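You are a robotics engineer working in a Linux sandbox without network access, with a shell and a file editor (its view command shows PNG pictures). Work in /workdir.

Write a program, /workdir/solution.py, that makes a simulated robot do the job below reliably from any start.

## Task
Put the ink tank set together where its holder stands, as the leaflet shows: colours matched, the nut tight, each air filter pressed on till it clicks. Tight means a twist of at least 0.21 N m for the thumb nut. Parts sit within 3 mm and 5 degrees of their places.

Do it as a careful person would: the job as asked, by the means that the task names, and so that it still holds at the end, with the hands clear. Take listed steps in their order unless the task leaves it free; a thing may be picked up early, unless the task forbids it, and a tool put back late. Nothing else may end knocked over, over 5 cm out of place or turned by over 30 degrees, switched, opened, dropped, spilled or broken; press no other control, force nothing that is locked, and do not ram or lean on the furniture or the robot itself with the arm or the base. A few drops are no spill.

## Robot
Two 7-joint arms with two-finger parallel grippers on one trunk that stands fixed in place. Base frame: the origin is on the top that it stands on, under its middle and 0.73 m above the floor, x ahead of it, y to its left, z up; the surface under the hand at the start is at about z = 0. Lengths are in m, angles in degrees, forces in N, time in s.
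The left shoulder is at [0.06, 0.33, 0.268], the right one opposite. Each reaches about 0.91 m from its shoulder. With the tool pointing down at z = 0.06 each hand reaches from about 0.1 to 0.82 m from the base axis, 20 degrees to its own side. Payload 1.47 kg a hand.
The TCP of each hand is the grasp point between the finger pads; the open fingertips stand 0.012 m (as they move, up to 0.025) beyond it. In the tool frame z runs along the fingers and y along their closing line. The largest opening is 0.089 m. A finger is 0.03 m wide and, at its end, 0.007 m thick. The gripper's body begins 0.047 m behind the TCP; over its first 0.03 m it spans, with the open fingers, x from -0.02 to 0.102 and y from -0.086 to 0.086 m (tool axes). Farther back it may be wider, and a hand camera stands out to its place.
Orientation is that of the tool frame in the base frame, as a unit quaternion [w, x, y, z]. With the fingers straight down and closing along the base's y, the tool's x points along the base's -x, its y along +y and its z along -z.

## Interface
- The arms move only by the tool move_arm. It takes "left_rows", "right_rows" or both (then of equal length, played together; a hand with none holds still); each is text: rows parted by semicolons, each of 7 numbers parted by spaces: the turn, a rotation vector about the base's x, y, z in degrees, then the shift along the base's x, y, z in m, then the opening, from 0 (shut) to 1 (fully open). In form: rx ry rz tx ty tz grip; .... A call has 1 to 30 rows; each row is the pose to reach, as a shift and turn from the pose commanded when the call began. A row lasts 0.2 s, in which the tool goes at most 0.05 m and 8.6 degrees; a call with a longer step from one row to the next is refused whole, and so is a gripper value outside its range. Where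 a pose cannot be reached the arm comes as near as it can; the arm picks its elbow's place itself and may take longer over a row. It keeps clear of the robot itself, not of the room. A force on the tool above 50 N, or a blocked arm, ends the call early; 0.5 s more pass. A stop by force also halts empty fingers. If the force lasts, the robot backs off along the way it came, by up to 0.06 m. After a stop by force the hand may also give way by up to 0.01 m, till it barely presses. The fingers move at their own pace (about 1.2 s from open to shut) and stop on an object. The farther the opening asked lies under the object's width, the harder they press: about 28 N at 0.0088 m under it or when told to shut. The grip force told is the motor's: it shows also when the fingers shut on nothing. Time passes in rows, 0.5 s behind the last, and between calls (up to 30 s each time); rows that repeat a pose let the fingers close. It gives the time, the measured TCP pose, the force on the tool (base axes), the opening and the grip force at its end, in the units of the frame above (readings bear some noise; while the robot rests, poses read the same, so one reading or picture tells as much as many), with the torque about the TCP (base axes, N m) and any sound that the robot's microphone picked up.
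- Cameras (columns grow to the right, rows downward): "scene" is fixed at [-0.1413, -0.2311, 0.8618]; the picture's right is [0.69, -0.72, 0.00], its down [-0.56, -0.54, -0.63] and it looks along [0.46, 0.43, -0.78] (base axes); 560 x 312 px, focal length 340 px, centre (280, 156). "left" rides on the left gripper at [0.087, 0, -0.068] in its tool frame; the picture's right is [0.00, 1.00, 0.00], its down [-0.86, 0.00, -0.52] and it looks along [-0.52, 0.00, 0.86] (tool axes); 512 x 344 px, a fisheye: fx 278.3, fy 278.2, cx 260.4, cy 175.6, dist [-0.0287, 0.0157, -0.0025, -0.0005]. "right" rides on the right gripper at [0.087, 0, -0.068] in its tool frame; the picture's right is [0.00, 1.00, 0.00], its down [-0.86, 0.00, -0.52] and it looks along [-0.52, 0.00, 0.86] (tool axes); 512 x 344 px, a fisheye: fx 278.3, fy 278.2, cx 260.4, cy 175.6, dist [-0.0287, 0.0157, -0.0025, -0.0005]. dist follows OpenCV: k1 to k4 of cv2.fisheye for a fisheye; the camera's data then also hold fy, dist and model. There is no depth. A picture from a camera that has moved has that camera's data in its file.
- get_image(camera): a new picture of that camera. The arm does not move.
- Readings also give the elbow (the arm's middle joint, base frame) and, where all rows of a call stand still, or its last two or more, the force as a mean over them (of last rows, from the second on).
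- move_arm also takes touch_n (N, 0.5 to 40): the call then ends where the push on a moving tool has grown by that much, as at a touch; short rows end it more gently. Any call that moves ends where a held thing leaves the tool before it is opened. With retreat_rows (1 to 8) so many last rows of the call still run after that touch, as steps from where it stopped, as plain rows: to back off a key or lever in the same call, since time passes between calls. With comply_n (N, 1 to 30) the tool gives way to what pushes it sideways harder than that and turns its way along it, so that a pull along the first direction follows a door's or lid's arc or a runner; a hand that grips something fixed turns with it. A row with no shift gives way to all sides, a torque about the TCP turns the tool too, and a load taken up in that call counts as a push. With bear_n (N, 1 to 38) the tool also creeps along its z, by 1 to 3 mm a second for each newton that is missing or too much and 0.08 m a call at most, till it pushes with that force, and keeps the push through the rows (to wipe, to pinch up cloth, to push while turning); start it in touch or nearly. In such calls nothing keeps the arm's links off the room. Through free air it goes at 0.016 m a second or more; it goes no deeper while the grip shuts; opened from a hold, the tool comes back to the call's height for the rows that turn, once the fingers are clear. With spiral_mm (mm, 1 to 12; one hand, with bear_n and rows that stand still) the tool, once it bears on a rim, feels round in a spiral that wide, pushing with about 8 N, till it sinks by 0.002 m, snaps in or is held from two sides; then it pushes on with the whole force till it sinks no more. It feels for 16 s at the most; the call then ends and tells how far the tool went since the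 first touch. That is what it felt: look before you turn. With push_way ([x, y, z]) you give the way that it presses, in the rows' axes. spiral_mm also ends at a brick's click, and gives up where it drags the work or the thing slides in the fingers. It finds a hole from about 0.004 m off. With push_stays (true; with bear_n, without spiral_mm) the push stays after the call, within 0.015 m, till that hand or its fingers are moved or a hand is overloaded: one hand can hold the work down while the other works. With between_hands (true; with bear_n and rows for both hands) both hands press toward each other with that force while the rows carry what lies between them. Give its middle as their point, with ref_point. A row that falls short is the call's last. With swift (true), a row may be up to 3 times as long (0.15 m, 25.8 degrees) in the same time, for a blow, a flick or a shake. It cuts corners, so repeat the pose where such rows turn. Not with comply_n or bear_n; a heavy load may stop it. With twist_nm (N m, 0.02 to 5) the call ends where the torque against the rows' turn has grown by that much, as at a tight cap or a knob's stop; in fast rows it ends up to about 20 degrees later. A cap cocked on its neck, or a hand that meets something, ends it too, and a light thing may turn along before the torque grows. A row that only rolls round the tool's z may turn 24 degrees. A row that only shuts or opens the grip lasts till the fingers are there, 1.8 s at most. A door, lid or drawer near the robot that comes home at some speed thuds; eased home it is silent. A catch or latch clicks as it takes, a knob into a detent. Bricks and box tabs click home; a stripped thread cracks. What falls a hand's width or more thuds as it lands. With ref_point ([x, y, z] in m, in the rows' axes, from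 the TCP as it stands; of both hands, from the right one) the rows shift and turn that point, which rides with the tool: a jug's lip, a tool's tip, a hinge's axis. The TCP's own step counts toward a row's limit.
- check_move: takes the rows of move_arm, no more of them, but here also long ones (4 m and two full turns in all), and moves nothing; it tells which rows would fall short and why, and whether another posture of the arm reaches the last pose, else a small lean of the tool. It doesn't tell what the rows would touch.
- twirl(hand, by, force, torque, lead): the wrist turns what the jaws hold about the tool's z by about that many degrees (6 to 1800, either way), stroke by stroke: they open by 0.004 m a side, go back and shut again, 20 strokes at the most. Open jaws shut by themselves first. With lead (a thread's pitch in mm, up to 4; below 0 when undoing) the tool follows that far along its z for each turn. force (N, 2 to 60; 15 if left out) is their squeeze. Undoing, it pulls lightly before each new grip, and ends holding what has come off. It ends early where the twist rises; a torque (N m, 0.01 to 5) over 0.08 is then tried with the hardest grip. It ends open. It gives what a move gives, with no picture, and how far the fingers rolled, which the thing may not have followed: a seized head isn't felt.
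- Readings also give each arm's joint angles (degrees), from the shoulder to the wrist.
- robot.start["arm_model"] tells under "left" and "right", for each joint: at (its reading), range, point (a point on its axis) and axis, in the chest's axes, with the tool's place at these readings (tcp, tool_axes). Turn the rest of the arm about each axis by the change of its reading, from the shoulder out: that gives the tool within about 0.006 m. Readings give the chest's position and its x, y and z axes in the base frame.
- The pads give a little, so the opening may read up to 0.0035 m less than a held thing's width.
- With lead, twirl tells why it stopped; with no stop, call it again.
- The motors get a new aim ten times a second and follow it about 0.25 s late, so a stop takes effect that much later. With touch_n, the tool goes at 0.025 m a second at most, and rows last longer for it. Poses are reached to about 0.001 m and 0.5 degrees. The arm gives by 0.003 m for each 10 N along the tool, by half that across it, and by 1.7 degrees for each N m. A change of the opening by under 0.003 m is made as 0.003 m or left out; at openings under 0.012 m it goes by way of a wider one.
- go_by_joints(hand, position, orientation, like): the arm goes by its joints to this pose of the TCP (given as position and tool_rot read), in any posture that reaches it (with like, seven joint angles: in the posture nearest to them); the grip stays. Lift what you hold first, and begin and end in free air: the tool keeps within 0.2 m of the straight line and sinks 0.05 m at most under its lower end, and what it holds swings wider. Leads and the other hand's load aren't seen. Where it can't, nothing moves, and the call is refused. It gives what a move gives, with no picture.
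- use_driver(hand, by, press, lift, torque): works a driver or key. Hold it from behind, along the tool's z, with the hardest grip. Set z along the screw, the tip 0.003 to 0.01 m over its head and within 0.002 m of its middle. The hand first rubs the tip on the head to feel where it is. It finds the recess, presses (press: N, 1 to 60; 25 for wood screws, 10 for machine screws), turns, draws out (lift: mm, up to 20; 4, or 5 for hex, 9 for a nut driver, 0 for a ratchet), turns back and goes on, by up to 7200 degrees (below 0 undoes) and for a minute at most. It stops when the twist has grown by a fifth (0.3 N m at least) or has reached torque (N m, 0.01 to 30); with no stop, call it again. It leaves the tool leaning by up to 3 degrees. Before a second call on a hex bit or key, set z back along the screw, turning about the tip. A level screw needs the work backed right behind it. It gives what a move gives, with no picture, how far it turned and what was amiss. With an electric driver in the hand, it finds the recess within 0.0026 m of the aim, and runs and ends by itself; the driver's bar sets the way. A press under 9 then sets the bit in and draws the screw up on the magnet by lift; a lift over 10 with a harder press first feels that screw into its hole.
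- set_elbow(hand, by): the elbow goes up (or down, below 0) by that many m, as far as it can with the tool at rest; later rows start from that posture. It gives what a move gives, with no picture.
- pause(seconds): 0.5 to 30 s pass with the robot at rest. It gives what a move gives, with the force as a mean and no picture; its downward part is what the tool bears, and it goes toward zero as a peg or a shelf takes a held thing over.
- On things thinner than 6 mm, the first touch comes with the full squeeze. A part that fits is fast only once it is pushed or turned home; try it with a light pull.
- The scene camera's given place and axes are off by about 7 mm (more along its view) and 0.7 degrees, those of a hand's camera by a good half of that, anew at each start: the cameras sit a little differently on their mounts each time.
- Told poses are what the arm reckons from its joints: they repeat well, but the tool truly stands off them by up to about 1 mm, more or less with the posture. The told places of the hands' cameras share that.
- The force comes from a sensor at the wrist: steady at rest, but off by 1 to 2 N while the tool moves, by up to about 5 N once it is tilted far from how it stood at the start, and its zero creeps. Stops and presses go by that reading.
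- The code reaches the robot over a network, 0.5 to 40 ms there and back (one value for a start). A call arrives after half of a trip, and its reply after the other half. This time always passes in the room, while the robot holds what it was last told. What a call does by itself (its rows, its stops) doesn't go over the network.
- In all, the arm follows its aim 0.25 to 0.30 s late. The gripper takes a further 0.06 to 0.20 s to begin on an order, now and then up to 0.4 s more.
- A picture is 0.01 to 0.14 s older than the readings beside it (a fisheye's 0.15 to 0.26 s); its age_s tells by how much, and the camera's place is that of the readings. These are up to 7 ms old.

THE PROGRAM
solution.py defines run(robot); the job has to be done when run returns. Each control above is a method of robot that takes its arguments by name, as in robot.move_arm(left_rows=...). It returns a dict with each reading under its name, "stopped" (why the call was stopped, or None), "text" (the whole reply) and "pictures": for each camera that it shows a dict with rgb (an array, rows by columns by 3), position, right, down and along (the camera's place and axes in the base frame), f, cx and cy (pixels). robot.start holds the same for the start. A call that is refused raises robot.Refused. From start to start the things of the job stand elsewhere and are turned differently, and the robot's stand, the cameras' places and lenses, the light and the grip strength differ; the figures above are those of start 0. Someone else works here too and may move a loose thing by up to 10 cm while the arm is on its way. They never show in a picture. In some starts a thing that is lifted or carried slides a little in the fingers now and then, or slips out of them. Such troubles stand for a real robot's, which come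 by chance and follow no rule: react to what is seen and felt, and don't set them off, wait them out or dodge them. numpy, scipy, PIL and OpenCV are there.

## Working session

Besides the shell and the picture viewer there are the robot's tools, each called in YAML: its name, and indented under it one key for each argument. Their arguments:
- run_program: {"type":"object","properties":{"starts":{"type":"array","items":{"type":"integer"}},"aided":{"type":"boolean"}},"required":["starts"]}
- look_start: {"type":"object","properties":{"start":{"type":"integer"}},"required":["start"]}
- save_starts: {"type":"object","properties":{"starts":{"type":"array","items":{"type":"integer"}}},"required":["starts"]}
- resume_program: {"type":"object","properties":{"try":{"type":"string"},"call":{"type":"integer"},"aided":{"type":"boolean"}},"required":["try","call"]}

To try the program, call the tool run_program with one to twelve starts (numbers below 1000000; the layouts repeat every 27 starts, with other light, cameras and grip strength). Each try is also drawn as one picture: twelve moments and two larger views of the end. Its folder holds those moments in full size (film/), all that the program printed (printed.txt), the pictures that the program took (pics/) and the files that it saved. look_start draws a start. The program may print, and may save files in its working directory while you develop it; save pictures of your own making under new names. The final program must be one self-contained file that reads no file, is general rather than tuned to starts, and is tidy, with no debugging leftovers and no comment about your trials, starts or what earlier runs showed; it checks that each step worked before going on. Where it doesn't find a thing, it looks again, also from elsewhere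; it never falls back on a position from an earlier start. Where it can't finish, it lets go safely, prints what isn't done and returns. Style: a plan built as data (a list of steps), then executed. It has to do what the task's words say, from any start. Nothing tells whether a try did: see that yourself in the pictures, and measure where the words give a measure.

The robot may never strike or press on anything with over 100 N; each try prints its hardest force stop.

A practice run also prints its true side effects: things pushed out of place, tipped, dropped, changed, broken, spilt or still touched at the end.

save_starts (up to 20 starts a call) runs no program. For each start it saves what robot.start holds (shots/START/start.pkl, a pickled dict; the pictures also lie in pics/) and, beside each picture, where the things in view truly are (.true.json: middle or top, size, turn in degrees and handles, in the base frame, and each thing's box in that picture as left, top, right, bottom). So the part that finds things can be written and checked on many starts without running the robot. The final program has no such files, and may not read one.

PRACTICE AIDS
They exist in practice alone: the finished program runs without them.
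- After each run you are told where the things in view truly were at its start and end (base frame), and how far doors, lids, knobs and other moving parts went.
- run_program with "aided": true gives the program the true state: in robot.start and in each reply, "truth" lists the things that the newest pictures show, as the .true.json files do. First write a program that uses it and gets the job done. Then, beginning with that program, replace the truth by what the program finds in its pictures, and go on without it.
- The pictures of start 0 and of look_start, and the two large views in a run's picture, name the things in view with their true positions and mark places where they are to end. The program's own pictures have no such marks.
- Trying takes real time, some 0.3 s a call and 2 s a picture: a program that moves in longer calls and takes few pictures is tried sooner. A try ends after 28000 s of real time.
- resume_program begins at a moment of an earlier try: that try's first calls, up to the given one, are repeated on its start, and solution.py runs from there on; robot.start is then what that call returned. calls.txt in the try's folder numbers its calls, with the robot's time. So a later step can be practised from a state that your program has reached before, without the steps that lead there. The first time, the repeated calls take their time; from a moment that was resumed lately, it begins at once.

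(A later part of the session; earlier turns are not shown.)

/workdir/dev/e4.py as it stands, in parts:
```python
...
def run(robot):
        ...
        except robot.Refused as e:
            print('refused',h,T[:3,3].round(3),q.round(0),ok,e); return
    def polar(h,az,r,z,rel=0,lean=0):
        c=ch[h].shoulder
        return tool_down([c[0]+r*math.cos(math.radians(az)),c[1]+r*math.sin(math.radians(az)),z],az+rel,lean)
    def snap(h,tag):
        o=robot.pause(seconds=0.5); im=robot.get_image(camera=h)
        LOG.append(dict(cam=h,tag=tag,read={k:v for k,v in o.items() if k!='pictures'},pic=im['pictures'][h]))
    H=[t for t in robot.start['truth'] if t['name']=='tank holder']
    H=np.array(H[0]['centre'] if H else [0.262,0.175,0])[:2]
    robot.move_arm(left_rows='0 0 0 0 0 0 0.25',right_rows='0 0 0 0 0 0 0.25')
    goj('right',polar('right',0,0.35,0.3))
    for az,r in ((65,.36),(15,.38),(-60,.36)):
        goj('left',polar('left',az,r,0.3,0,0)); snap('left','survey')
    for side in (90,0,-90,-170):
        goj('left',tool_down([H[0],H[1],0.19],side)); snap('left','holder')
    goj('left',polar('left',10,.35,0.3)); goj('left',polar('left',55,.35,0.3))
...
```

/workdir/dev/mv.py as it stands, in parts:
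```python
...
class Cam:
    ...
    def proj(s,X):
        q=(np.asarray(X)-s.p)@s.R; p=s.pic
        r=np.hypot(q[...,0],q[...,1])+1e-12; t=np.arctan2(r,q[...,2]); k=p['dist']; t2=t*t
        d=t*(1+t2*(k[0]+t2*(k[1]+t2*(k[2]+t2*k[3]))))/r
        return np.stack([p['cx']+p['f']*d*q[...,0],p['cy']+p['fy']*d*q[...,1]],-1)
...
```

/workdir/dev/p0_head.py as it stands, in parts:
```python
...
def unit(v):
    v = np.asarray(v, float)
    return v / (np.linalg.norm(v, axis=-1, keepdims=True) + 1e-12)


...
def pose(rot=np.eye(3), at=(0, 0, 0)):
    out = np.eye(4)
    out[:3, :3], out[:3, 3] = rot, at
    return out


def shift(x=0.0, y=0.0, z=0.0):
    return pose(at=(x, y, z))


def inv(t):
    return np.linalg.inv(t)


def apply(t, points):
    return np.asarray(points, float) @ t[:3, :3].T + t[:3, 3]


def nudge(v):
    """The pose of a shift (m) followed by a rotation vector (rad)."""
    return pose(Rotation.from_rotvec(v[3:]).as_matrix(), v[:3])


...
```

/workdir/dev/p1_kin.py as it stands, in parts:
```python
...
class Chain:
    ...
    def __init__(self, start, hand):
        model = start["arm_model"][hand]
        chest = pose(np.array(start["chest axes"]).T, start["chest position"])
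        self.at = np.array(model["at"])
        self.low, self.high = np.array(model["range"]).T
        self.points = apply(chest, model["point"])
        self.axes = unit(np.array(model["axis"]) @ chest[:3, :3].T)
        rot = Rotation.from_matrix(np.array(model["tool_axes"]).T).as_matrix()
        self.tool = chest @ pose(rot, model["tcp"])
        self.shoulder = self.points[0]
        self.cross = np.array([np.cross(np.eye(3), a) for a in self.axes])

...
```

```bash
cd /workdir
cat > dev/p2_shapes.py <<'EOF'

# ---------------------------------------------------------------- shapes

NONE, CYAN, MAGENTA, YELLOW, BLACK, WHITE, HOLLOW, METAL, HIDDEN = range(9)
INKS = {"cyan": CYAN, "magenta": MAGENTA, "yellow": YELLOW, "black": BLACK}
FILM = 1e-4


@dataclass
class Solid:
    """A box, or a cylinder along z, between two corners."""
    low: np.ndarray
    high: np.ndarray
    paint: int
    round: bool = False

    def __post_init__(self):
        self.low, self.high = np.array(self.low, float), np.array(self.high, float)
        self.middle, self.half = (self.low + self.high) / 2, (self.high - self.low) / 2

    def enter(self, origin, way):
        """How far each ray goes till it enters (inf where it misses); coordinates come first."""
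        near, far = 0.0, np.inf
        for k in [2] if self.round else range(3):
            a, b = (self.low[k] - origin[k]) / way[k], (self.high[k] - origin[k]) / way[k]
            near, far = np.maximum(near, np.minimum(a, b)), np.minimum(far, np.maximum(a, b))
        if self.round:
            x, y = origin[0] - self.middle[0], origin[1] - self.middle[1]
            a, b = way[0] ** 2 + way[1] ** 2, x * way[0] + y * way[1]
            root = np.sqrt(np.maximum(b * b - a * (x * x + y * y - self.half[0] ** 2), 0))
            near, far = np.maximum(near, (-b - root) / a), np.minimum(far, (root - b) / a)
        return np.where(near < far, near, np.inf)

    def distance(self, points):
        d = np.abs(points - self.middle)
        if self.round:
            d = np.stack([np.hypot(d[..., 0], d[..., 1]) - self.half[0], d[..., 2] - self.half[2]], -1)
        else:
            d = d - self.half
        return np.linalg.norm(np.maximum(d, 0), axis=-1) + np.minimum(d.max(-1), 0)

    def edges(self, eye, spacing):
        """Points and tangents along the edges, and along a cylinder's outline as seen from eye."""
        def spread(length, least=2):
            n = max(least, int(length / spacing + 0.37))
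            return (2 * np.arange(n) + 1) / n - 1

        def ends(k):
            return (-1, 1) if self.half[k] > 2 * FILM else (0,)

        points, tangents = [], []

        def line(at, k):
            if self.half[k] > 2 * FILM:
                along = spread(2 * self.half[k])[:, None] * np.eye(3)[k]
                points.append(at + along * max(self.half[k] - 0.001, self.half[k] / 2))
                tangents.append(np.tile(np.eye(3)[k], (len(along), 1)))

        if self.round:
            radius = self.half[0]
            a = np.pi * spread(2 * np.pi * radius, 12)
            ring = np.stack([np.cos(a), np.sin(a), 0 * a], 1)
            for end in ends(2):
                points.append(self.middle + radius * ring + end * self.half[2] * Z)
                tangents.append(np.cross(Z, ring))
            dx, dy = (eye - self.middle)[:2]
            swing = math.acos(min(1.0, radius / max(math.hypot(dx, dy), 1e-6)))
            for a in math.atan2(dy, dx) + np.array([-swing, swing]):
                line(self.middle + radius * np.array([math.cos(a), math.sin(a), 0]), 2)
        else:
            for k, i, j in ((0, 1, 2), (1, 2, 0), (2, 0, 1)):
                for u in ends(i):
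                    for v in ends(j):
                        line(self.middle + self.half * (u * np.eye(3)[i] + v * np.eye(3)[j]), k)
        return np.vstack(points), np.vstack(tangents)


def box(xs, ys, zs, paint):
    low, high = np.sort([xs, ys, zs], axis=1).T
    return Solid(low, high, paint)


def rod(x, y, diameter, zs, paint):
    r = diameter / 2
    return Solid((x - r, y - r, zs[0]), (x + r, y + r, zs[1]), paint, True)


def around(middle, width):
    return middle - width / 2, middle + width / 2


class Shape:
    """Painted solids in a thing's own frame; those as thin as a film are marks on the others."""

    def __init__(self, solids, spacing=0.003):
        self.solids, self.spacing = solids, spacing
        self.bulk = [s for s in solids if s.half.min() > 2 * FILM]
        self.low = np.min([s.low for s in solids], 0)
        self.high = np.max([s.high for s in solids], 0)
        self.middle = (self.low + self.high) / 2
        self.radius = np.linalg.norm(self.high - self.low) / 2

    def cast(self, origin, way):
        """The paint that each ray meets first, and how far away."""
        origin, way = np.moveaxis(origin, -1, 0), np.moveaxis(way, -1, 0)
        way = np.where(np.abs(way) < 1e-7, np.float32(1e-7), way)
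        depth = np.full(way.shape[1:], np.inf, way.dtype)
        paint = np.zeros(way.shape[1:], int)
        for solid in self.solids:
            far = solid.enter(origin, way)
            paint[far < depth] = solid.paint
            depth = np.minimum(depth, far)
        return paint, depth

    def distance(self, points):
        return np.min([s.distance(points) for s in self.bulk], 0)

    def edges(self, eye):
        points, tangents = zip(*(s.edges(eye, self.spacing) for s in self.solids))
        return np.vstack(points), np.vstack(tangents)


def finger_reach(opening):
    """How far the fingertips stand beyond the TCP: the linkage swings them out as it shuts."""
    return math.sqrt(0.055 ** 2 - (opening / 2 - 0.009) ** 2) - 0.030


def finger_shape(opening):
    tip, half = finger_reach(opening), opening / 2
    solids = []
    for s in (-1, 1):
        solids.append(box((-0.0175, 0.0175), (s * (half - 0.001), s * (half + 0.012)), (tip - 0.05, tip + 0.002), HIDDEN))
        solids.append(box((-0.02, 0.02), (s * half, s * (half + 0.045)), (tip - 0.1, tip - 0.032), HIDDEN))
    return Shape(solids + [box((-0.03, 0.03), (-0.06, 0.06), (-0.12, -0.045), HIDDEN)])

EOF
cat > dev/dims.py <<'EOF'
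D=dict(
 h_top=0.041,h_x0=-0.022,h_x1=0.042,h_y=0.100,p_x0=-0.015,p_x1=0.035,p_w=0.0345,p_in=0.036,p_out=0.077,
 pl_z=0.004,pl_x0=-0.040,pl_x1=0.048,pl_y=0.106,pa_x0=-0.037,pa_x1=-0.025,pa_w=0.028,fa_z0=0.015,fa_z1=0.035,fa_w=0.028,stud_d=0.006,stud_z=0.111,
 t_l=0.05,t_w=0.034,t_body=0.066,t_lid=0.079,t_sx=-0.010,t_cd=0.0135,t_cz=0.091,t_nd=0.008,t_nz=0.1,t_px0=0.004,t_px1=0.02,t_pw=0.024,t_lw=0.028,t_lz0=0.036,t_lz1=0.064,
 f_d=0.021,f_h=0.0185,f_cd=0.014,f_cz=0.020, n_d=0.03,n_z0=0.013,n_z1=0.028,n_bd=0.013,
 b_l=0.194,b_w=0.028,b_h=0.01,b_in=0.036,b_out=0.077,b_hd=0.015,b_cd=0.0075)
def mk(kind,ink,d):
    from core import Shape,box,rod,around,FILM,WHITE,HOLLOW,METAL,BLACK,CYAN,MAGENTA,YELLOW
    class A: pass
    a=A(); a.__dict__.update(d)
    if kind=='holder':
        s=[box((a.h_x0,a.h_x1),(-a.h_y,a.h_y),(a.pl_z,a.h_top),WHITE),box((a.pl_x0,a.pl_x1),(-a.pl_y,a.pl_y),(0,a.pl_z),METAL),rod(0,0,a.stud_d,(a.h_top,a.stud_z),METAL)]
        for y,c in zip((a.p_out,a.p_in,-a.p_in,-a.p_out),(CYAN,MAGENTA,YELLOW,BLACK)):
            s+=[box((a.p_x0,a.p_x1),around(y,a.p_w),around(a.h_top,FILM),HOLLOW),box((a.pa_x0,a.pa_x1),around(y,a.pa_w),around(a.pl_z,FILM),c),box(around(a.h_x0,FILM),around(y,a.fa_w),(a.fa_z0,a.fa_z1),c)]
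        return Shape(s,0.004)
    if kind=='tank':
        return Shape([box(around(0,a.t_l),around(0,a.t_w),(0,a.t_body),ink),box(around(0,a.t_l),around(0,a.t_w),(a.t_body,a.t_lid),WHITE),rod(a.t_sx,0,a.t_cd,(a.t_lid,a.t_cz),WHITE),rod(a.t_sx,0,a.t_nd,(a.t_cz,a.t_nz),WHITE),
           box((a.t_px0,a.t_px1),around(0,a.t_pw),around(a.t_lid,FILM),ink),box(around(-a.t_l/2,FILM),around(0,a.t_lw),(a.t_lz0,a.t_lz1),WHITE)])
    if kind=='filter':
        return Shape([rod(0,0,a.f_d,(0,a.f_h),ink),rod(0,0,a.f_cd,(a.f_h,a.f_cz),WHITE)],0.002)
    if kind=='nut':
        return Shape([rod(0,0,a.n_d,(a.n_z0,a.n_z1),BLACK),rod(0,0,a.n_bd,(0,a.n_z0),BLACK)],0.002)
    if kind=='bar':
        return Shape([box(around(0,a.b_w),around(0,a.b_l),(0,a.b_h),METAL),rod(0,0,a.b_cd,around(a.b_h,FILM),HOLLOW)]+[rod(0,y,a.b_hd,around(a.b_h,FILM),HOLLOW) for y in (a.b_out,a.b_in,-a.b_in,-a.b_out)],0.003)
EOF
cd dev; cat p0_head.py p1_kin.py p2_shapes.py > core.py; cat > colstat.py <<'EOF'
from core import *
from dims import *
from mv import Cam
import pickle,json
from PIL import Image
np.set_printoptions(precision=2,suppress=True,linewidth=200)
def truth(s): return {t['name']:t for t in json.load(open(f'../shots/{s%27}/pics/000_scene.true.json'))['things']}
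def samp(c,P):
    uv=c.proj(P); u,v=np.round(uv).astype(int).T
    ok=(u>3)&(u<508)&(v>3)&(v<215)
    return c.rgb[v[ok],u[ok]].astype(float)
def st(x):
    if len(x)==0: return '-'
    l=np.log(x+3); f=np.stack([l[:,0]-l[:,1],l[:,2]-l[:,1]],1)
    return 'G%3.0f %3.0f %3.0f rg%5.2f %5.2f %5.2f bg%5.2f %5.2f %5.2f'%(*np.percentile(x[:,1],[10,50,90]),*np.percentile(f[:,0],[10,50,90]),*np.percentile(f[:,1],[10,50,90]))
rng=np.random.default_rng(0)
for s in (0,7,11,26):
    L=pickle.load(open(f'../runs/006_start{s}/log.pkl','rb'))
    for i in (1,2,4,7,9,11):
        c=Cam(L[i]['pic'])
        B=np.c_[rng.uniform(.33,.5,3000),rng.uniform(-.17,.52,3000),np.full(3000,.009)]
        T=np.r_[np.c_[rng.uniform(.08,.17,1500),rng.uniform(-.25,.25,1500),np.zeros(1500)],np.c_[rng.uniform(.1,.5,1500),rng.uniform(.56,.7,1500),np.zeros(1500)],np.c_[rng.uniform(.1,.5,1500),rng.uniform(-.3,-.21,1500),np.zeros(1500)]]
        print(s,i,'board',st(samp(c,B)),'| table',st(samp(c,T)))
EOF
python3 colstat.py
```

```text
0 1 board G 59  89 115 rg-0.19 -0.16 -0.07 bg-0.01  0.10  0.13 | table G 67 154 180 rg 0.03  0.04  0.10 bg-0.08 -0.06 -0.04
0 2 board G 59  89 114 rg-0.20 -0.16 -0.10 bg 0.01  0.09  0.13 | table G 98 174 186 rg 0.01  0.03  0.10 bg-0.15 -0.05 -0.03
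0 4 board G 61  88 114 rg-0.19 -0.17 -0.10 bg 0.03  0.11  0.13 | table G 87 155 173 rg 0.01  0.03  0.10 bg-0.14 -0.05 -0.03
0 7 board G 71  86 130 rg-0.18 -0.12 -0.09 bg 0.01  0.03  0.12 | table G117 182 221 rg 0.00  0.04  0.11 bg-0.15 -0.05 -0.02
0 9 board G 73  86 126 rg-0.20 -0.12 -0.09 bg 0.00  0.03  0.14 | table G123 216 229 rg 0.00  0.01  0.10 bg-0.14 -0.03 -0.02
0 11 board G 76 129 139 rg-0.21 -0.19 -0.11 bg 0.03  0.12  0.15 | table G127 227 240 rg 0.00  0.01  0.10 bg-0.14 -0.03 -0.02
7 1 board G 58  85  97 rg-0.14 -0.10 -0.03 bg-0.02  0.07  0.10 | table G113 135 161 rg 0.08  0.10  0.13 bg-0.11 -0.08 -0.06
7 2 board G 60  86 102 rg-0.13 -0.10 -0.04 bg-0.01  0.06  0.10 | table G 91 146 166 rg 0.07  0.09  0.16 bg-0.17 -0.08 -0.06
7 4 board G 50  77  94 rg-0.14 -0.10  0.15 bg-0.18  0.06  0.10 | table G 38 140 150 rg 0.07  0.08  0.16 bg-0.17 -0.08 -0.04
7 7 board G 67  77 115 rg-0.16 -0.11 -0.08 bg-0.03  0.01  0.08 | table G 98 136 186 rg 0.03  0.07  0.13 bg-0.19 -0.11 -0.07
7 9 board G 65  75 108 rg-0.18 -0.11 -0.07 bg-0.03  0.00  0.09 | table G107 184 197 rg 0.02  0.03  0.11 bg-0.17 -0.07 -0.07
7 11 board G 58 106 113 rg-0.18 -0.17 -0.11 bg 0.01  0.08  0.09 | table G110 193 204 rg 0.02  0.03  0.11 bg-0.18 -0.07 -0.07
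11 1 board G 79 112 140 rg-0.18 -0.14 -0.06 bg-0.06  0.02  0.06 | table G174 189 206 rg 0.03  0.05  0.06 bg-0.12 -0.11 -0.09
11 2 board G 93 115 158 rg-0.18 -0.13 -0.09 bg-0.04  0.01  0.06 | table G129 245 255 rg 0.00  0.02  0.12 bg-0.21 -0.09 -0.07
11 4 board G 86 130 157 rg-0.19 -0.16 -0.08 bg-0.03  0.04  0.07 | table G101 216 222 rg 0.02  0.04  0.12 bg-0.21 -0.10 -0.07
11 7 board G 68  76 123 rg-0.19 -0.13 -0.10 bg-0.05 -0.02  0.05 | table G 99 145 200 rg 0.00  0.04  0.11 bg-0.22 -0.12 -0.08
11 9 board G 78  84 127 rg-0.20 -0.12 -0.10 bg-0.06 -0.04  0.05 | table G116 212 222 rg 0.00  0.01  0.10 bg-0.20 -0.09 -0.08
11 11 board G 79 121 129 rg-0.21 -0.19 -0.12 bg-0.04  0.05  0.06 | table G117 213 223 rg 0.00  0.01  0.10 bg-0.21 -0.09 -0.08
26 1 board G 65  85 107 rg-0.24 -0.19 -0.13 bg 0.00  0.08  0.12 | table G132 148 174 rg-0.01  0.01  0.02 bg-0.09 -0.07 -0.05
26 2 board G 63  74 106 rg-0.25 -0.18 -0.14 bg 0.01  0.07  0.13 | table G 94 152 169 rg-0.02  0.00  0.06 bg-0.15 -0.06 -0.04
26 4 board G 72  95 118 rg-0.23 -0.20 -0.15 bg 0.03  0.09  0.11 | table G 91 171 197 rg-0.02 -0.00  0.06 bg-0.15 -0.06 -0.04
26 7 board G 79  85 121 rg-0.45 -0.41 -0.38 bg 0.11  0.13  0.20 | table G110 163 205 rg-0.25 -0.22 -0.16 bg-0.06  0.02  0.06
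26 9 board G 79  85 118 rg-0.46 -0.41 -0.38 bg 0.11  0.13  0.21 | table G105 193 202 rg-0.25 -0.24 -0.18 bg-0.05  0.05  0.06
26 11 board G 82 119 124 rg-0.48 -0.46 -0.39 bg 0.13  0.20  0.22 | table G106 199 213 rg-0.25 -0.24 -0.17 bg-0.05  0.05  0.06
```

```bash
cd /workdir/dev; cat > p4_vision.py <<'EOF'

# ---------------------------------------------------------------- pictures

def ramp(x, zero, one):
    return np.clip((x - zero) / (one - zero), 0, 1)


def sample(image, uv):
    """The image's values between pixels."""
    flat = np.float32(uv).reshape(-1, 2)
    rows = -(-len(flat) // 1024)
    grid = np.resize(flat, (rows, 1024, 2))
    values = cv2.remap(image, grid[..., 0], grid[..., 1], cv2.INTER_LINEAR, borderMode=cv2.BORDER_REPLICATE)
    return values.reshape(rows * 1024, -1)[:len(flat)].reshape(uv.shape[:-1] + image.shape[2:])


class Lens:
    """A hand camera: its fisheye, how it truly sits against the told place, and its white."""

    def __init__(self, picture):
        self.focal = np.array([picture["f"], picture.get("fy", picture["f"])])
        self.centre = np.array([picture["cx"], picture["cy"]])
        self.size = np.array(picture["rgb"].shape[1::-1])
        self.bend = np.poly1d([*picture["dist"][::-1], 1.0])
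        self.error = np.zeros(6)
        self.white = np.percentile(picture["rgb"].reshape(-1, 3), 97, axis=0)
        angles = np.linspace(0, 1.4, 400)
        flat = (np.stack(np.meshgrid(*map(np.arange, self.size)), -1) - self.centre) / self.focal
        angle = np.interp(np.linalg.norm(flat, axis=-1), angles * self.bend(angles ** 2), angles)[..., None]
        self.rays = np.concatenate([unit(flat) * np.sin(angle), np.cos(angle)], -1)

    def project(self, points):
        angle = np.arctan2(np.linalg.norm(points[..., :2], axis=-1), points[..., 2])
        bent = np.where(angle < 1.4, angle * self.bend(angle ** 2), 9.0)
        return self.centre + self.focal * unit(points[..., :2]) * bent[..., None]

    def shows(self, uv, margin=4):
        return ((uv >= margin) & (uv < self.size - 1 - margin)).all(-1)


def told_camera(picture):
    axes = np.array([picture["right"], picture["down"], picture["along"]]).T
    return pose(Rotation.from_matrix(axes).as_matrix(), picture["position"])


class View:
    """A picture with the poses of its camera and of the hand that took it."""

    def __init__(self, picture, lens, tool, opening):
        self.raw, self.lens, self.tool = picture["rgb"], lens, tool
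        self.told = told_camera(picture)
        self.fingers = finger_shape(opening)
        self.develop()

    @property
    def camera(self):
        return self.told @ nudge(self.lens.error)

    def project(self, points):
        return self.lens.project(apply(inv(self.camera), points))

    def rays(self, u, v):
        return self.lens.rays[v, u] @ self.camera[:3, :3].T

    def on_level(self, u, v, height):
        """Where pixels' rays meet a level plane."""
        eye, rays = self.camera[:3, 3], self.rays(u, v)
        return eye + rays * ((height - eye[2]) / np.minimum(rays[..., 2:], -1e-3))

    def develop(self):
        """Per paint: how much each pixel looks like it (like), and a value that rises into it (rise)."""
        self.rgb = cv2.GaussianBlur(np.float32(self.raw / self.lens.white), (0, 0), 0.7)
        log = np.log(self.rgb + 0.03)
        red, blue = log[..., 0] - log[..., 1], log[..., 2] - log[..., 1]
        light = np.log(self.rgb.max(-1) + 0.03)
        mean = self.rgb.mean(-1)
        like = np.zeros((HIDDEN + 1,) + red.shape, np.float32)
        like[CYAN] = ramp(-red, 0.27, 0.55) * ramp(blue, -0.15, 0.0)
        like[MAGENTA] = ramp(red + blue, 0.2, 0.6) * ramp(red, 0.1, 0.25)
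        like[YELLOW] = ramp(-blue - 1.5 * np.maximum(red - 0.1, 0), 0.3, 0.6)
        self.inked = like.max(0)
        self.board = ramp(-red, 0.04, 0.11) * (1 - self.inked)
        plain = 1 - self.inked - self.board
        like[BLACK] = np.maximum(plain * ramp(mean, 0.44, 0.28), (1 - self.inked) * ramp(mean, 0.22, 0.15))
        like[WHITE] = like[METAL] = plain * ramp(mean, 0.28, 0.44)
        like[HOLLOW] = (1 - self.inked) * ramp(mean, 0.7, 0.4)
        self.like = like
        self.rise = like.copy()
        self.rise[BLACK] = 0.5 * like[BLACK] - light
        self.rise[WHITE] = 0.7 * (plain + light)
        self.rise[METAL] = plain
        self.rise[HOLLOW] = -light

    def hidden(self, rays, others):
        """How far rays from the camera go till they meet the fingers or one of the (shape, pose) others."""
        eye = self.camera[:3, 3]
        depth = np.full(len(rays), np.inf)
        for shape, at in [(self.fingers, self.tool), *others]:
            to = apply(at, shape.middle) - eye
            near = (np.linalg.norm(np.cross(rays, to), axis=1) < shape.radius)
            if near.any():
                depth[near] = np.minimum(depth[near], shape.cast(apply(inv(at), eye), rays[near] @ at[:3, :3])[1])
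        return depth

    def borders(self, shape, at, others=()):
        """The thing's visible borders between paints: points and directions across, and the two paints."""
        eye = apply(inv(at), self.camera[:3, 3])
        points, tangents = shape.edges(eye)
        across = unit(np.cross(tangents, points - eye))
        far = np.linalg.norm(points - eye, axis=1)
        steps = np.array([-2.0, -0.3, 0.3, 2.0])[:, None, None] * (far / self.lens.focal[0])[:, None]
        rays = unit(points + steps * across - eye)
        paint, depth = shape.cast(eye, rays)
        cover = self.hidden(rays.reshape(-1, 3) @ at[:3, :3].T, others).reshape(depth.shape)
        keep = (paint[0] == paint[1]) & (paint[2] == paint[3]) & (paint[1] != paint[2])
        keep &= np.abs(depth[1:3].min(0) - far) < 0.002
        keep &= (cover > far + 0.002).all(0) & self.lens.shows(self.project(apply(at, points)))
        return points[keep], tangents[keep], across[keep], paint[1][keep], paint[2][keep]

    def match(self, shape, at, reach, others=()):
        """Look for the thing's borders within reach pixels of where they are expected."""
        points, tangents, across, before, after = self.borders(shape, at, others)
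        if len(points) < 4:
            return Match(self, np.zeros((0, 3)), np.zeros((0, 2)), np.zeros((0, 2)), np.zeros(0), 0)
        uv, ahead, aside = (self.project(apply(at, points + 1e-4 * d)) for d in (0, tangents, across))
        along = unit(ahead - uv)
        normal = along[:, ::-1] * [1, -1]
        normal *= np.sign(((aside - uv) * normal).sum(1, keepdims=True))
        offsets = np.arange(-reach - 2, reach + 2.1, 0.5)
        line = uv[:, None] + offsets[:, None] * normal[:, None]
        colour = np.mean([sample(self.rgb, line + d * along[:, None]) for d in (-1, 0, 1)], 0)
        rise = np.zeros(line.shape[:2])
        for paint in set(before) | set(after):
            rise += sample(self.rise[paint], line) * ((after == paint) * 1.0 - (before == paint))[:, None]
        slope = np.linalg.norm(colour[:, 5:-3] - colour[:, 3:-5], axis=-1)
        sure = ramp(rise[:, 8:] - rise[:, :-8], 0.1, 0.6) * ramp(slope, 0.008, 0.04)
        peak = (slope[:, 1:-1] >= slope[:, :-2]) & (slope[:, 1:-1] > slope[:, 2:])
        merit = peak * (sure * slope ** 0.3)[:, 1:-1] / (1 + (offsets[5:-5] / reach) ** 2)
        best, rows = merit.argmax(1) + 1, np.arange(len(uv))
        left, top, right = (slope[rows, best + d] for d in (-1, 0, 1))
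        offset = offsets[4 + best] + 0.25 * (left - right) / np.minimum(left - 2 * top + right, -1e-9)
        weight = sure[rows, best] * (merit.max(1) > 0)
        found = weight > 0.1
        target = uv + offset[:, None] * normal
        return Match(self, points[found], target[found], normal[found], weight[found], len(points))


@dataclass
class Match:
    view: View
    points: np.ndarray
    target: np.ndarray
    normal: np.ndarray
    weight: np.ndarray
    expected: int

    def misses(self, at):
        return ((self.view.project(apply(at, self.points)) - self.target) * self.normal).sum(1)


def solve(misses, start, weight, slack, scale, prior=None):
    """Robust least squares; slack is how far each unknown may be expected to lie from its prior."""
    x = np.array(start, float)
    prior = np.zeros(len(x)) if prior is None else prior
    for _ in range(4):
        r = misses(x)
        jac = np.stack([(misses(x + 1e-6 * e) - r) / 1e-6 for e in np.eye(len(x))], 1)
        w = weight / (1 + (r / scale) ** 2)
        normal = jac.T @ (w[:, None] * jac) + np.diag(1 / np.square(slack))
        x -= np.linalg.solve(normal, jac.T @ (w * r) + (x - prior) / np.square(slack))
    return x

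EOF
cat > devlib.py <<'EOF'
from core import *
import pickle,json
from PIL import Image
np.set_printoptions(precision=4,suppress=True,linewidth=200)
def truth(s): return {t['name']:t for t in json.load(open(f'/workdir/shots/{s%27}/pics/000_scene.true.json'))['things']}
def toolof(r,h):
    w,x,y,z=r[h+'_tool_rot']; return pose(Rotation.from_quat([x,y,z,w]).as_matrix(),r[h+'_position'])
def whiten(lens,views):
    px=[]
    for v in views:
        u,w=np.meshgrid(np.arange(0,512,3),np.arange(0,220,3))
        g=v.on_level(u,w,0.0)
        ok=(g[...,0]>0.08)&(g[...,0]<0.5)&(g[...,1]>-0.3)&(g[...,1]<0.7)
        px.append(v.raw[w[ok],u[ok]])
    px=np.vstack(px).astype(float); lum=px.sum(1)
    level=np.percentile(lum,92)
    top=px[(lum>np.percentile(lum,80))&(px.max(1)<250)]
    c=np.median(top/top.sum(1,keepdims=True),0)
    lens.white=c*level
def loadviews(f):
    L=pickle.load(open(f,'rb')); lens={}; V=[]
    for e in L:
        h=e['cam']
        if h not in lens: lens[h]=Lens(e['pic'])
        v=View(e['pic'],lens[h],toolof(e['read'],h),e['read'][h+'_opening']); v.hand=h; v.tag=e['tag']; V.append(v)
    for h in lens:
        vs=[v for v in V if v.hand==h]
        whiten(lens[h],[v for v in vs if v.tag=='survey'] or vs)
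        for v in vs: v.develop()
    return V,lens
def draw(v,items,scale=3,crop=None,matches=()):
    im=np.uint8(np.clip(v.raw/v.lens.white*230,0,255))
    im=cv2.resize(im,None,fx=scale,fy=scale,interpolation=cv2.INTER_CUBIC)
    for sh,at in items:
        p=v.borders(sh,at)[0]
        for u in v.project(apply(at,p)) if len(p) else []:
            cv2.circle(im,tuple(np.int32((u+0.5)*scale)),1,(255,0,0),-1)
    for m in matches:
        for u in m.target: cv2.circle(im,tuple(np.int32((u+0.5)*scale)),1,(0,255,0),-1)
    if crop is not None:
        c,(w,h)=crop; u=np.int32((v.project(np.array(c))+.5)*scale)
        u=np.clip(u,-2000,3000); M=np.float32([[1,0,w/2-u[0]],[0,1,h/2-u[1]]]); im=cv2.warpAffine(im,M,(w,h))
    return im
def sheet(ims,n,f):
    h=max(i.shape[0] for i in ims); w=max(i.shape[1] for i in ims)
    W=np.zeros((h*-(-len(ims)//n),w*n,3),np.uint8)
    for k,i in enumerate(ims): W[h*(k//n):h*(k//n)+i.shape[0],w*(k%n):w*(k%n)+i.shape[1]]=i
    Image.fromarray(W).save(f)
def classmap(v):
    pal=np.array([[0,0,0],[0,255,255],[255,0,255],[255,255,0],[255,0,0],[200,200,200]],float)
    im=np.tensordot(v.like[:6].transpose(1,2,0),pal,1)+v.board[...,None]*[0,40,120]
    return np.uint8(np.clip(im,0,255))
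EOF
cat p0_head.py p1_kin.py p2_shapes.py p4_vision.py > core.py; python3 -c "
from devlib import *
ims=[]
for s,i in ((7,1),(26,8),(11,2),(13,5),(0,1),(16,12)):
    V,l=loadviews(f'../runs/006_start{s}/log.pkl'); print(s,{h:x.white for h,x in l.items()})
    ims+=[draw(V[i],[],1),classmap(V[i])]
sheet(ims,4,'/tmp/m0.png')
"
```

```text
7 {'left': array([170.3857, 156.3561, 145.2308]), 'right': array([187.6025, 182.0806, 169.341 ])}
26 {'left': array([167.937 , 168.64  , 159.3888]), 'right': array([147.9267, 189.117 , 199.0328])}
11 {'left': array([223.8644, 215.7493, 195.3846]), 'right': array([201.2714, 199.917 , 182.8498])}
13 {'left': array([168.3712, 171.3138, 168.2816]), 'right': array([183.5082, 181.9125, 173.6443])}
0 {'left': array([185.5574, 180.6538, 172.7564]), 'right': array([219.3943, 217.3736, 211.2378])}
16 {'left': array([222.5263, 201.0381, 180.1763]), 'right': array([218.3381, 216.9197, 199.7547])}
```

View /tmp/m0.png

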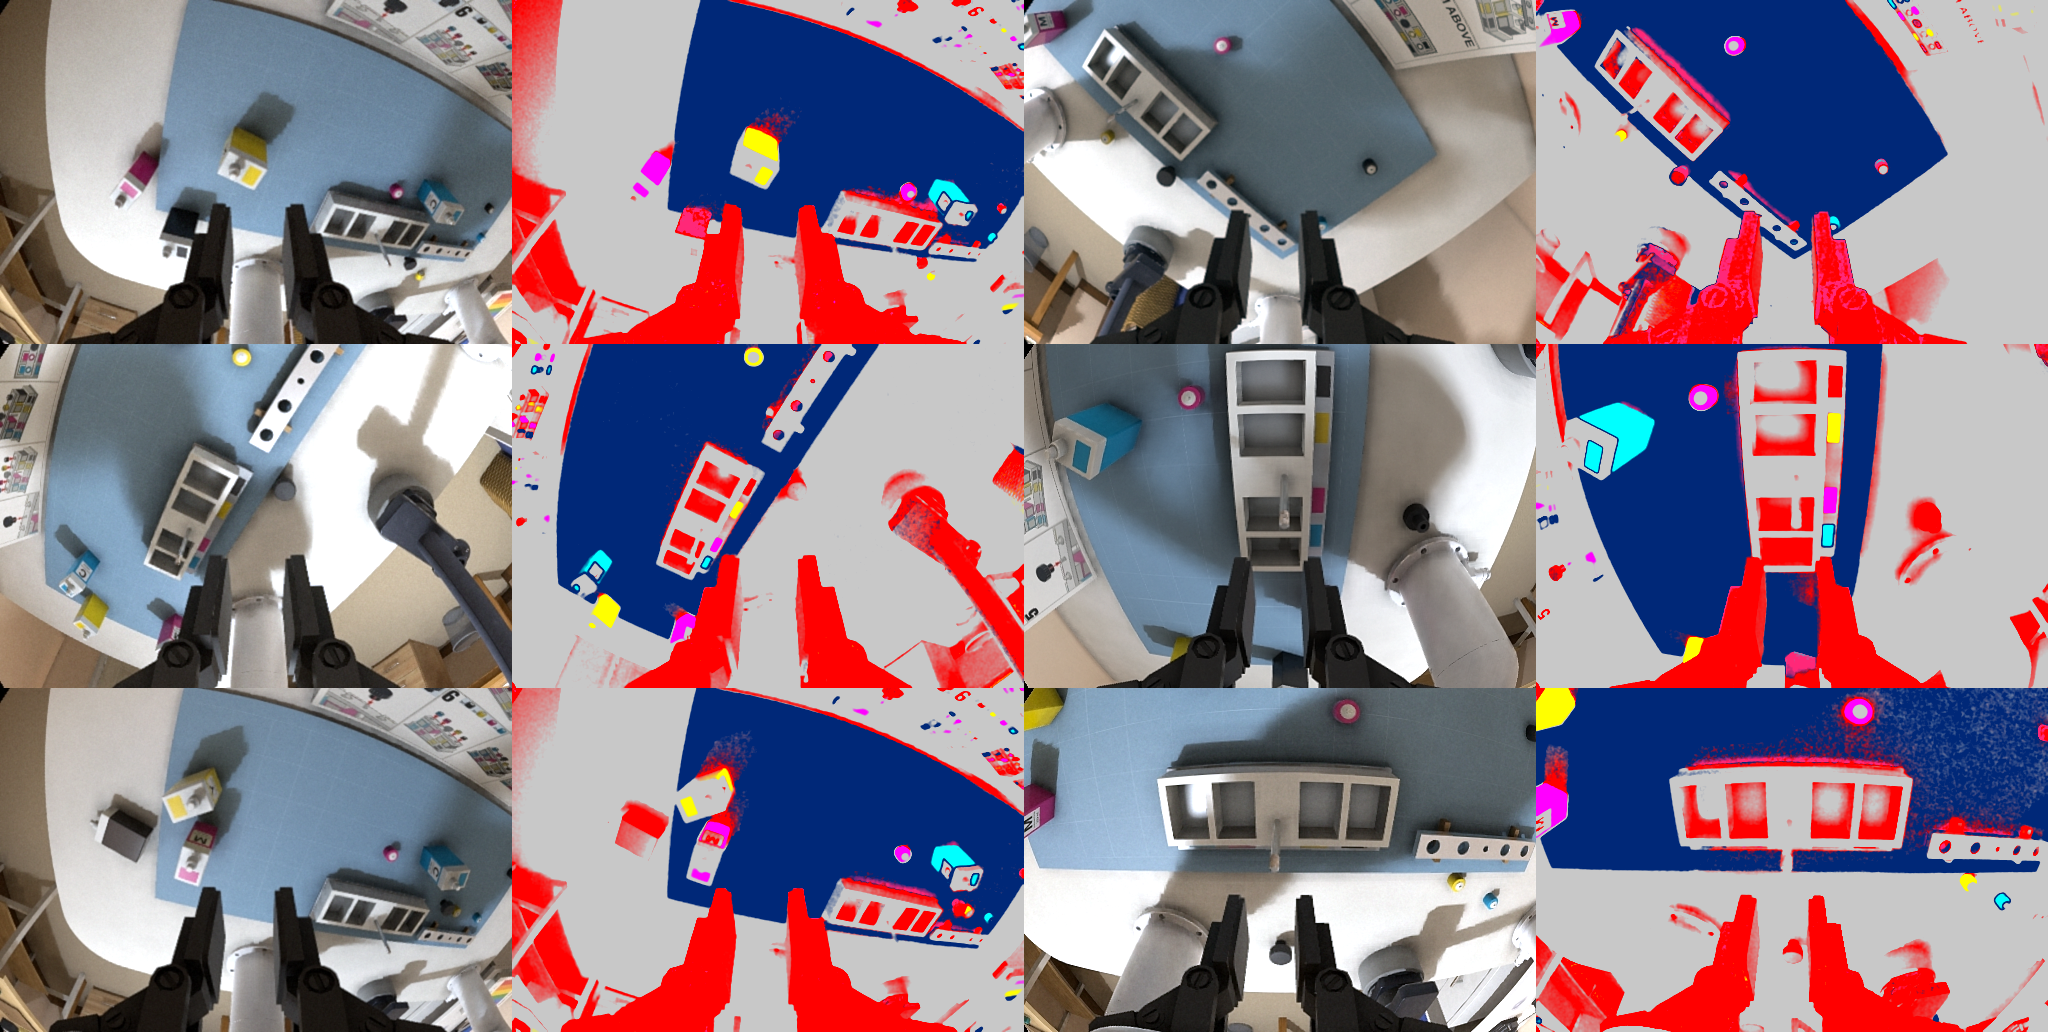

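```bash
cd /workdir/dev; cat > fitdims.py <<'EOF'
from devlib import *
from dims import *
from scipy.spatial import cKDTree
import sys
# groups: list of dict(lens, items=[dict(kind,ink,at,views,slack)])
def step(groups,D,keys,reach,verbose=False):
    nk=len(keys); Hd=np.eye(nk)/0.004**2; gd=np.zeros(nk); blocks=[]; allr=[]
    shapes={}
    def shp(kind,ink,k=None):
        if (kind,ink,k) not in shapes:
            d=dict(D)
            if k: d[k]+=2e-6
            shapes[kind,ink,k]=mk(kind,ink,d)
        return shapes[kind,ink,k]
    for g in groups:
        n=6+6*len(g['items']); H=np.zeros((n+nk,n+nk)); b=np.zeros(n+nk); lens=g['lens']
        sl=np.r_[[0.004]*3,[0.008]*3]; H[:6,:6]+=np.diag(1/sl**2); b[:6]+=lens.error/sl**2
        for ii,it in enumerate(g['items']):
            sh=shp(it['kind'],it['ink']); o=6+6*ii
            it.setdefault('x',np.zeros(6)); sl=np.array(it['slack'])
            H[o:o+6,o:o+6]+=np.diag(1/sl**2); b[o:o+6]+=it['x']/sl**2
            at=it['at']@nudge(it['x']); it['m']=[]
            for v in it['views']:
                m=v.match(sh,at,reach); it['m'].append(m)
                if len(m.points)<5: continue
                r=m.misses(at); J=np.zeros((len(r),n+nk))
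                for k in range(6):
                    lens.error[k]+=1e-6; J[:,k]=(m.misses(at)-r)/1e-6; lens.error[k]-=1e-6
                    J[:,o+k]=(m.misses(it['at']@nudge(it['x']+1e-6*np.eye(6)[k]))-r)/1e-6
                eye=apply(inv(at),v.camera[:3,3]); idx=cKDTree(sh.edges(eye)[0]).query(m.points)[1]; P=m.points
                for k,key in enumerate(keys):
                    if key[0] not in {'holder':'hpfs','tank':'t','filter':'f','nut':'n','bar':'b'}[it['kind']]: continue
                    E=shp(it['kind'],it['ink'],key).edges(eye)[0]
                    if len(E)!=len(sh.edges(eye)[0]): continue
                    m.points=E[idx]; J[:,n+k]=(m.misses(at)-r)/2e-6; m.points=P
                w=m.weight/(1+(r/max(0.4,reach/4))**2)
                H+=J.T@(w[:,None]*J); b+=J.T@(w*r); allr.append(r)
        Hi=np.linalg.inv(H[:n,:n]); B=H[:n,n:]
        Hd+=H[n:,n:]-B.T@Hi@B; gd+=b[n:]-B.T@Hi@b[:n]; blocks.append((Hi,B,b[:n]))
    dd=-np.linalg.solve(Hd,gd) if nk else np.zeros(0)
    for g,(Hi,B,b) in zip(groups,blocks):
        dx=-Hi@(b+B@dd); g['lens'].error+=dx[:6]
        for ii,it in enumerate(g['items']): it['x']+=dx[6+6*ii:12+6*ii]
    for k,d in zip(keys,dd): D[k]+=d
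    r=np.concatenate(allr); print('reach',reach,'n',len(r),'median|r|',np.median(np.abs(r)).round(3))
if __name__=='__main__':
    groups=[]
    for s in (0,4,7,8,11,13,14,15,16,17,24,26):
        V,lens=loadviews(f'../runs/006_start{s}/log.pkl'); c=truth(s).get('tank holder')['centre']
        for h in lens:
            vs=[v for v in V if v.hand==h]
            for v in vs: v.like=None
            groups.append(dict(s=s,h=h,lens=lens[h],items=[dict(kind='holder',ink=0,at=shift(c[0]-0.004,c[1],0.009),views=vs,slack=[.01,.01,.001,.001,.001,.03])]))
    keys='h_top h_x0 h_x1 h_y p_x0 p_x1 p_w p_in p_out pa_x0 pa_x1 pa_w fa_z0 fa_z1 fa_w stud_d pl_x0'.split()
    for reach in (10,8,5): step(groups,D,[],reach)
    for reach in (4,3,2,2): step(groups,D,keys,reach)
    print({k:round(float(D[k]),5) for k in keys})
    for g in groups: print(g['s'],g['h'],g['lens'].error*1000,(g['items'][0]['at']@nudge(g['items'][0]['x']))[:3,3]*1000,np.degrees(g['items'][0]['x'][5]).round(2))
    g=groups[1]; it=g['items'][0]; at=it['at']@nudge(it['x'])
    sheet([draw(it['views'][i],[(mk('holder',0,D),at)],3,(at[:3,3]+[0,0,.03],(900,700)),[it['m'][i]]) for i in (3,4,5,6)],2,'/tmp/m0.png')
    pickle.dump({(g['s'],g['h']):g['lens'].error for g in groups},open('errs.pkl','wb'))
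EOF
time python3 fitdims.py
```

```text
reach 10 n 57076 median|r| 2.921
reach 8 n 58758 median|r| 1.325
reach 5 n 57921 median|r| 1.055
reach 4 n 57302 median|r| 0.958
reach 3 n 59158 median|r| 0.316
reach 2 n 57292 median|r| 0.189
reach 2 n 57221 median|r| 0.173
{'h_top': 0.03162, 'h_x0': -0.02142, 'h_x1': 0.04474, 'h_y': 0.10316, 'p_x0': -0.01403, 'p_x1': 0.0373, 'p_w': 0.03534, 'p_in': 0.03606, 'p_out': 0.07808, 'pa_x0': -0.03723, 'pa_x1': -0.02557, 'pa_w': 0.02773, 'fa_z0': 0.0105, 'fa_z1': 0.02592, 'fa_w': 0.02797, 'stud_d': 0.00422, 'pl_x0': -0.04009}
0 left [4.3993 3.851  7.5197 1.5556 7.4009 2.7619] [258.9125 175.874    9.2954] 0.15
0 right [ -1.7576  -6.0452   1.6759 -10.6644  -1.057   -8.7185] [258.3984 175.5205   9.2552] -0.05
4 left [  0.1506  -0.7928  12.238   -4.2004   2.3597 -10.3897] [258.2926 174.8099   9.6718] 0.13
4 right [ 0.8355 -3.1043  0.8816 -4.6592  1.0129 -2.9915] [258.1757 174.3552   9.3089] -0.1
7 left [-0.4816  0.3958  7.3368 -4.5723 11.8824 -2.9036] [259.0249 174.4317   9.3797] -0.09
7 right [-3.5075  0.9646  1.4099 -0.4126 -9.0164  4.7057] [259.0045 175.2577   9.0566] -0.05
8 left [-3.5006 -6.2174  2.5392  2.0314  6.1209  5.3894] [258.7479 174.4545   9.3533] -0.04
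8 right [ 1.7778 -4.9127 -2.6946 -9.4546  4.8578  0.1598] [257.4703 175.2077   9.0172] 0.01
11 left [ 1.7935 -1.749  12.0096 -5.6944  0.7308 -0.9083] [258.8071 174.4052   9.6333] 0.08
11 right [-2.5792 -4.965   2.2181 -3.829  -3.6587  4.9044] [258.6315 174.3748   9.3495] -0.05
13 left [ 3.6431 -2.8425  2.8161 -1.3362 -1.5544 -0.6601] [257.5141 175.0169   9.2519] -0.05
13 right [-1.0794 -4.3923  7.4262 -0.6719  1.439   1.1161] [257.9574 175.6797   9.5935] -0.04
14 left [ 1.6165  0.0773 -3.0921 -2.6385  6.215  -6.0495] [257.9382 174.6111   8.8698] 0.03
14 right [-2.3118 -6.6949 16.5936 -2.8502 -1.0138  2.4914] [257.8449 174.2992  10.1287] -0.06
15 left [ 3.7731 -1.6817  7.4143 -2.0302  3.3331  3.1203] [258.5075 174.7777   9.4748] -0.03
15 right [-3.7268 -0.2101  4.6309  6.0445 -0.8577 -1.1522] [258.2731 175.3161   9.2418] 0.02
16 left [ 1.7887 -3.6413 -1.4586 -1.3607  2.494   4.2883] [258.4786 175.3201   9.0286] -0.11
16 right [ 6.4898 -2.202  -2.5639 -1.7162  4.5841 -3.5084] [258.9932 175.4733   8.9268] -0.06
17 left [ 0.4293 -1.927  10.8052  1.471   6.649  -0.2564] [208.7181 174.4774   9.6357] -0.14
17 right [ 0.1235  0.5658  4.2821 -4.5465 -1.3911  3.4432] [207.8869 175.0669   9.265 ] -0.05
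24 left [ 4.2675  2.2446  5.4406 -3.3757  3.4663  0.3189] [257.9579 175.1667   9.2466] -0.04
24 right [-0.6117 -4.1105  0.0239 -6.2653  9.7362  3.8328] [258.2229 175.1277   9.2071] -0.1
26 left [-1.2623 -1.7298  9.3339 -4.7473  0.2597 -0.8159] [258.4637 174.1013   9.5675] 0.11
26 right [ 5.3076 -2.8285  0.3909  1.388   2.5485  0.0377] [258.4444 174.6278   9.085 ] 0.03
real	0m52.795s
user	0m51.530s
sys	0m1.432s
```

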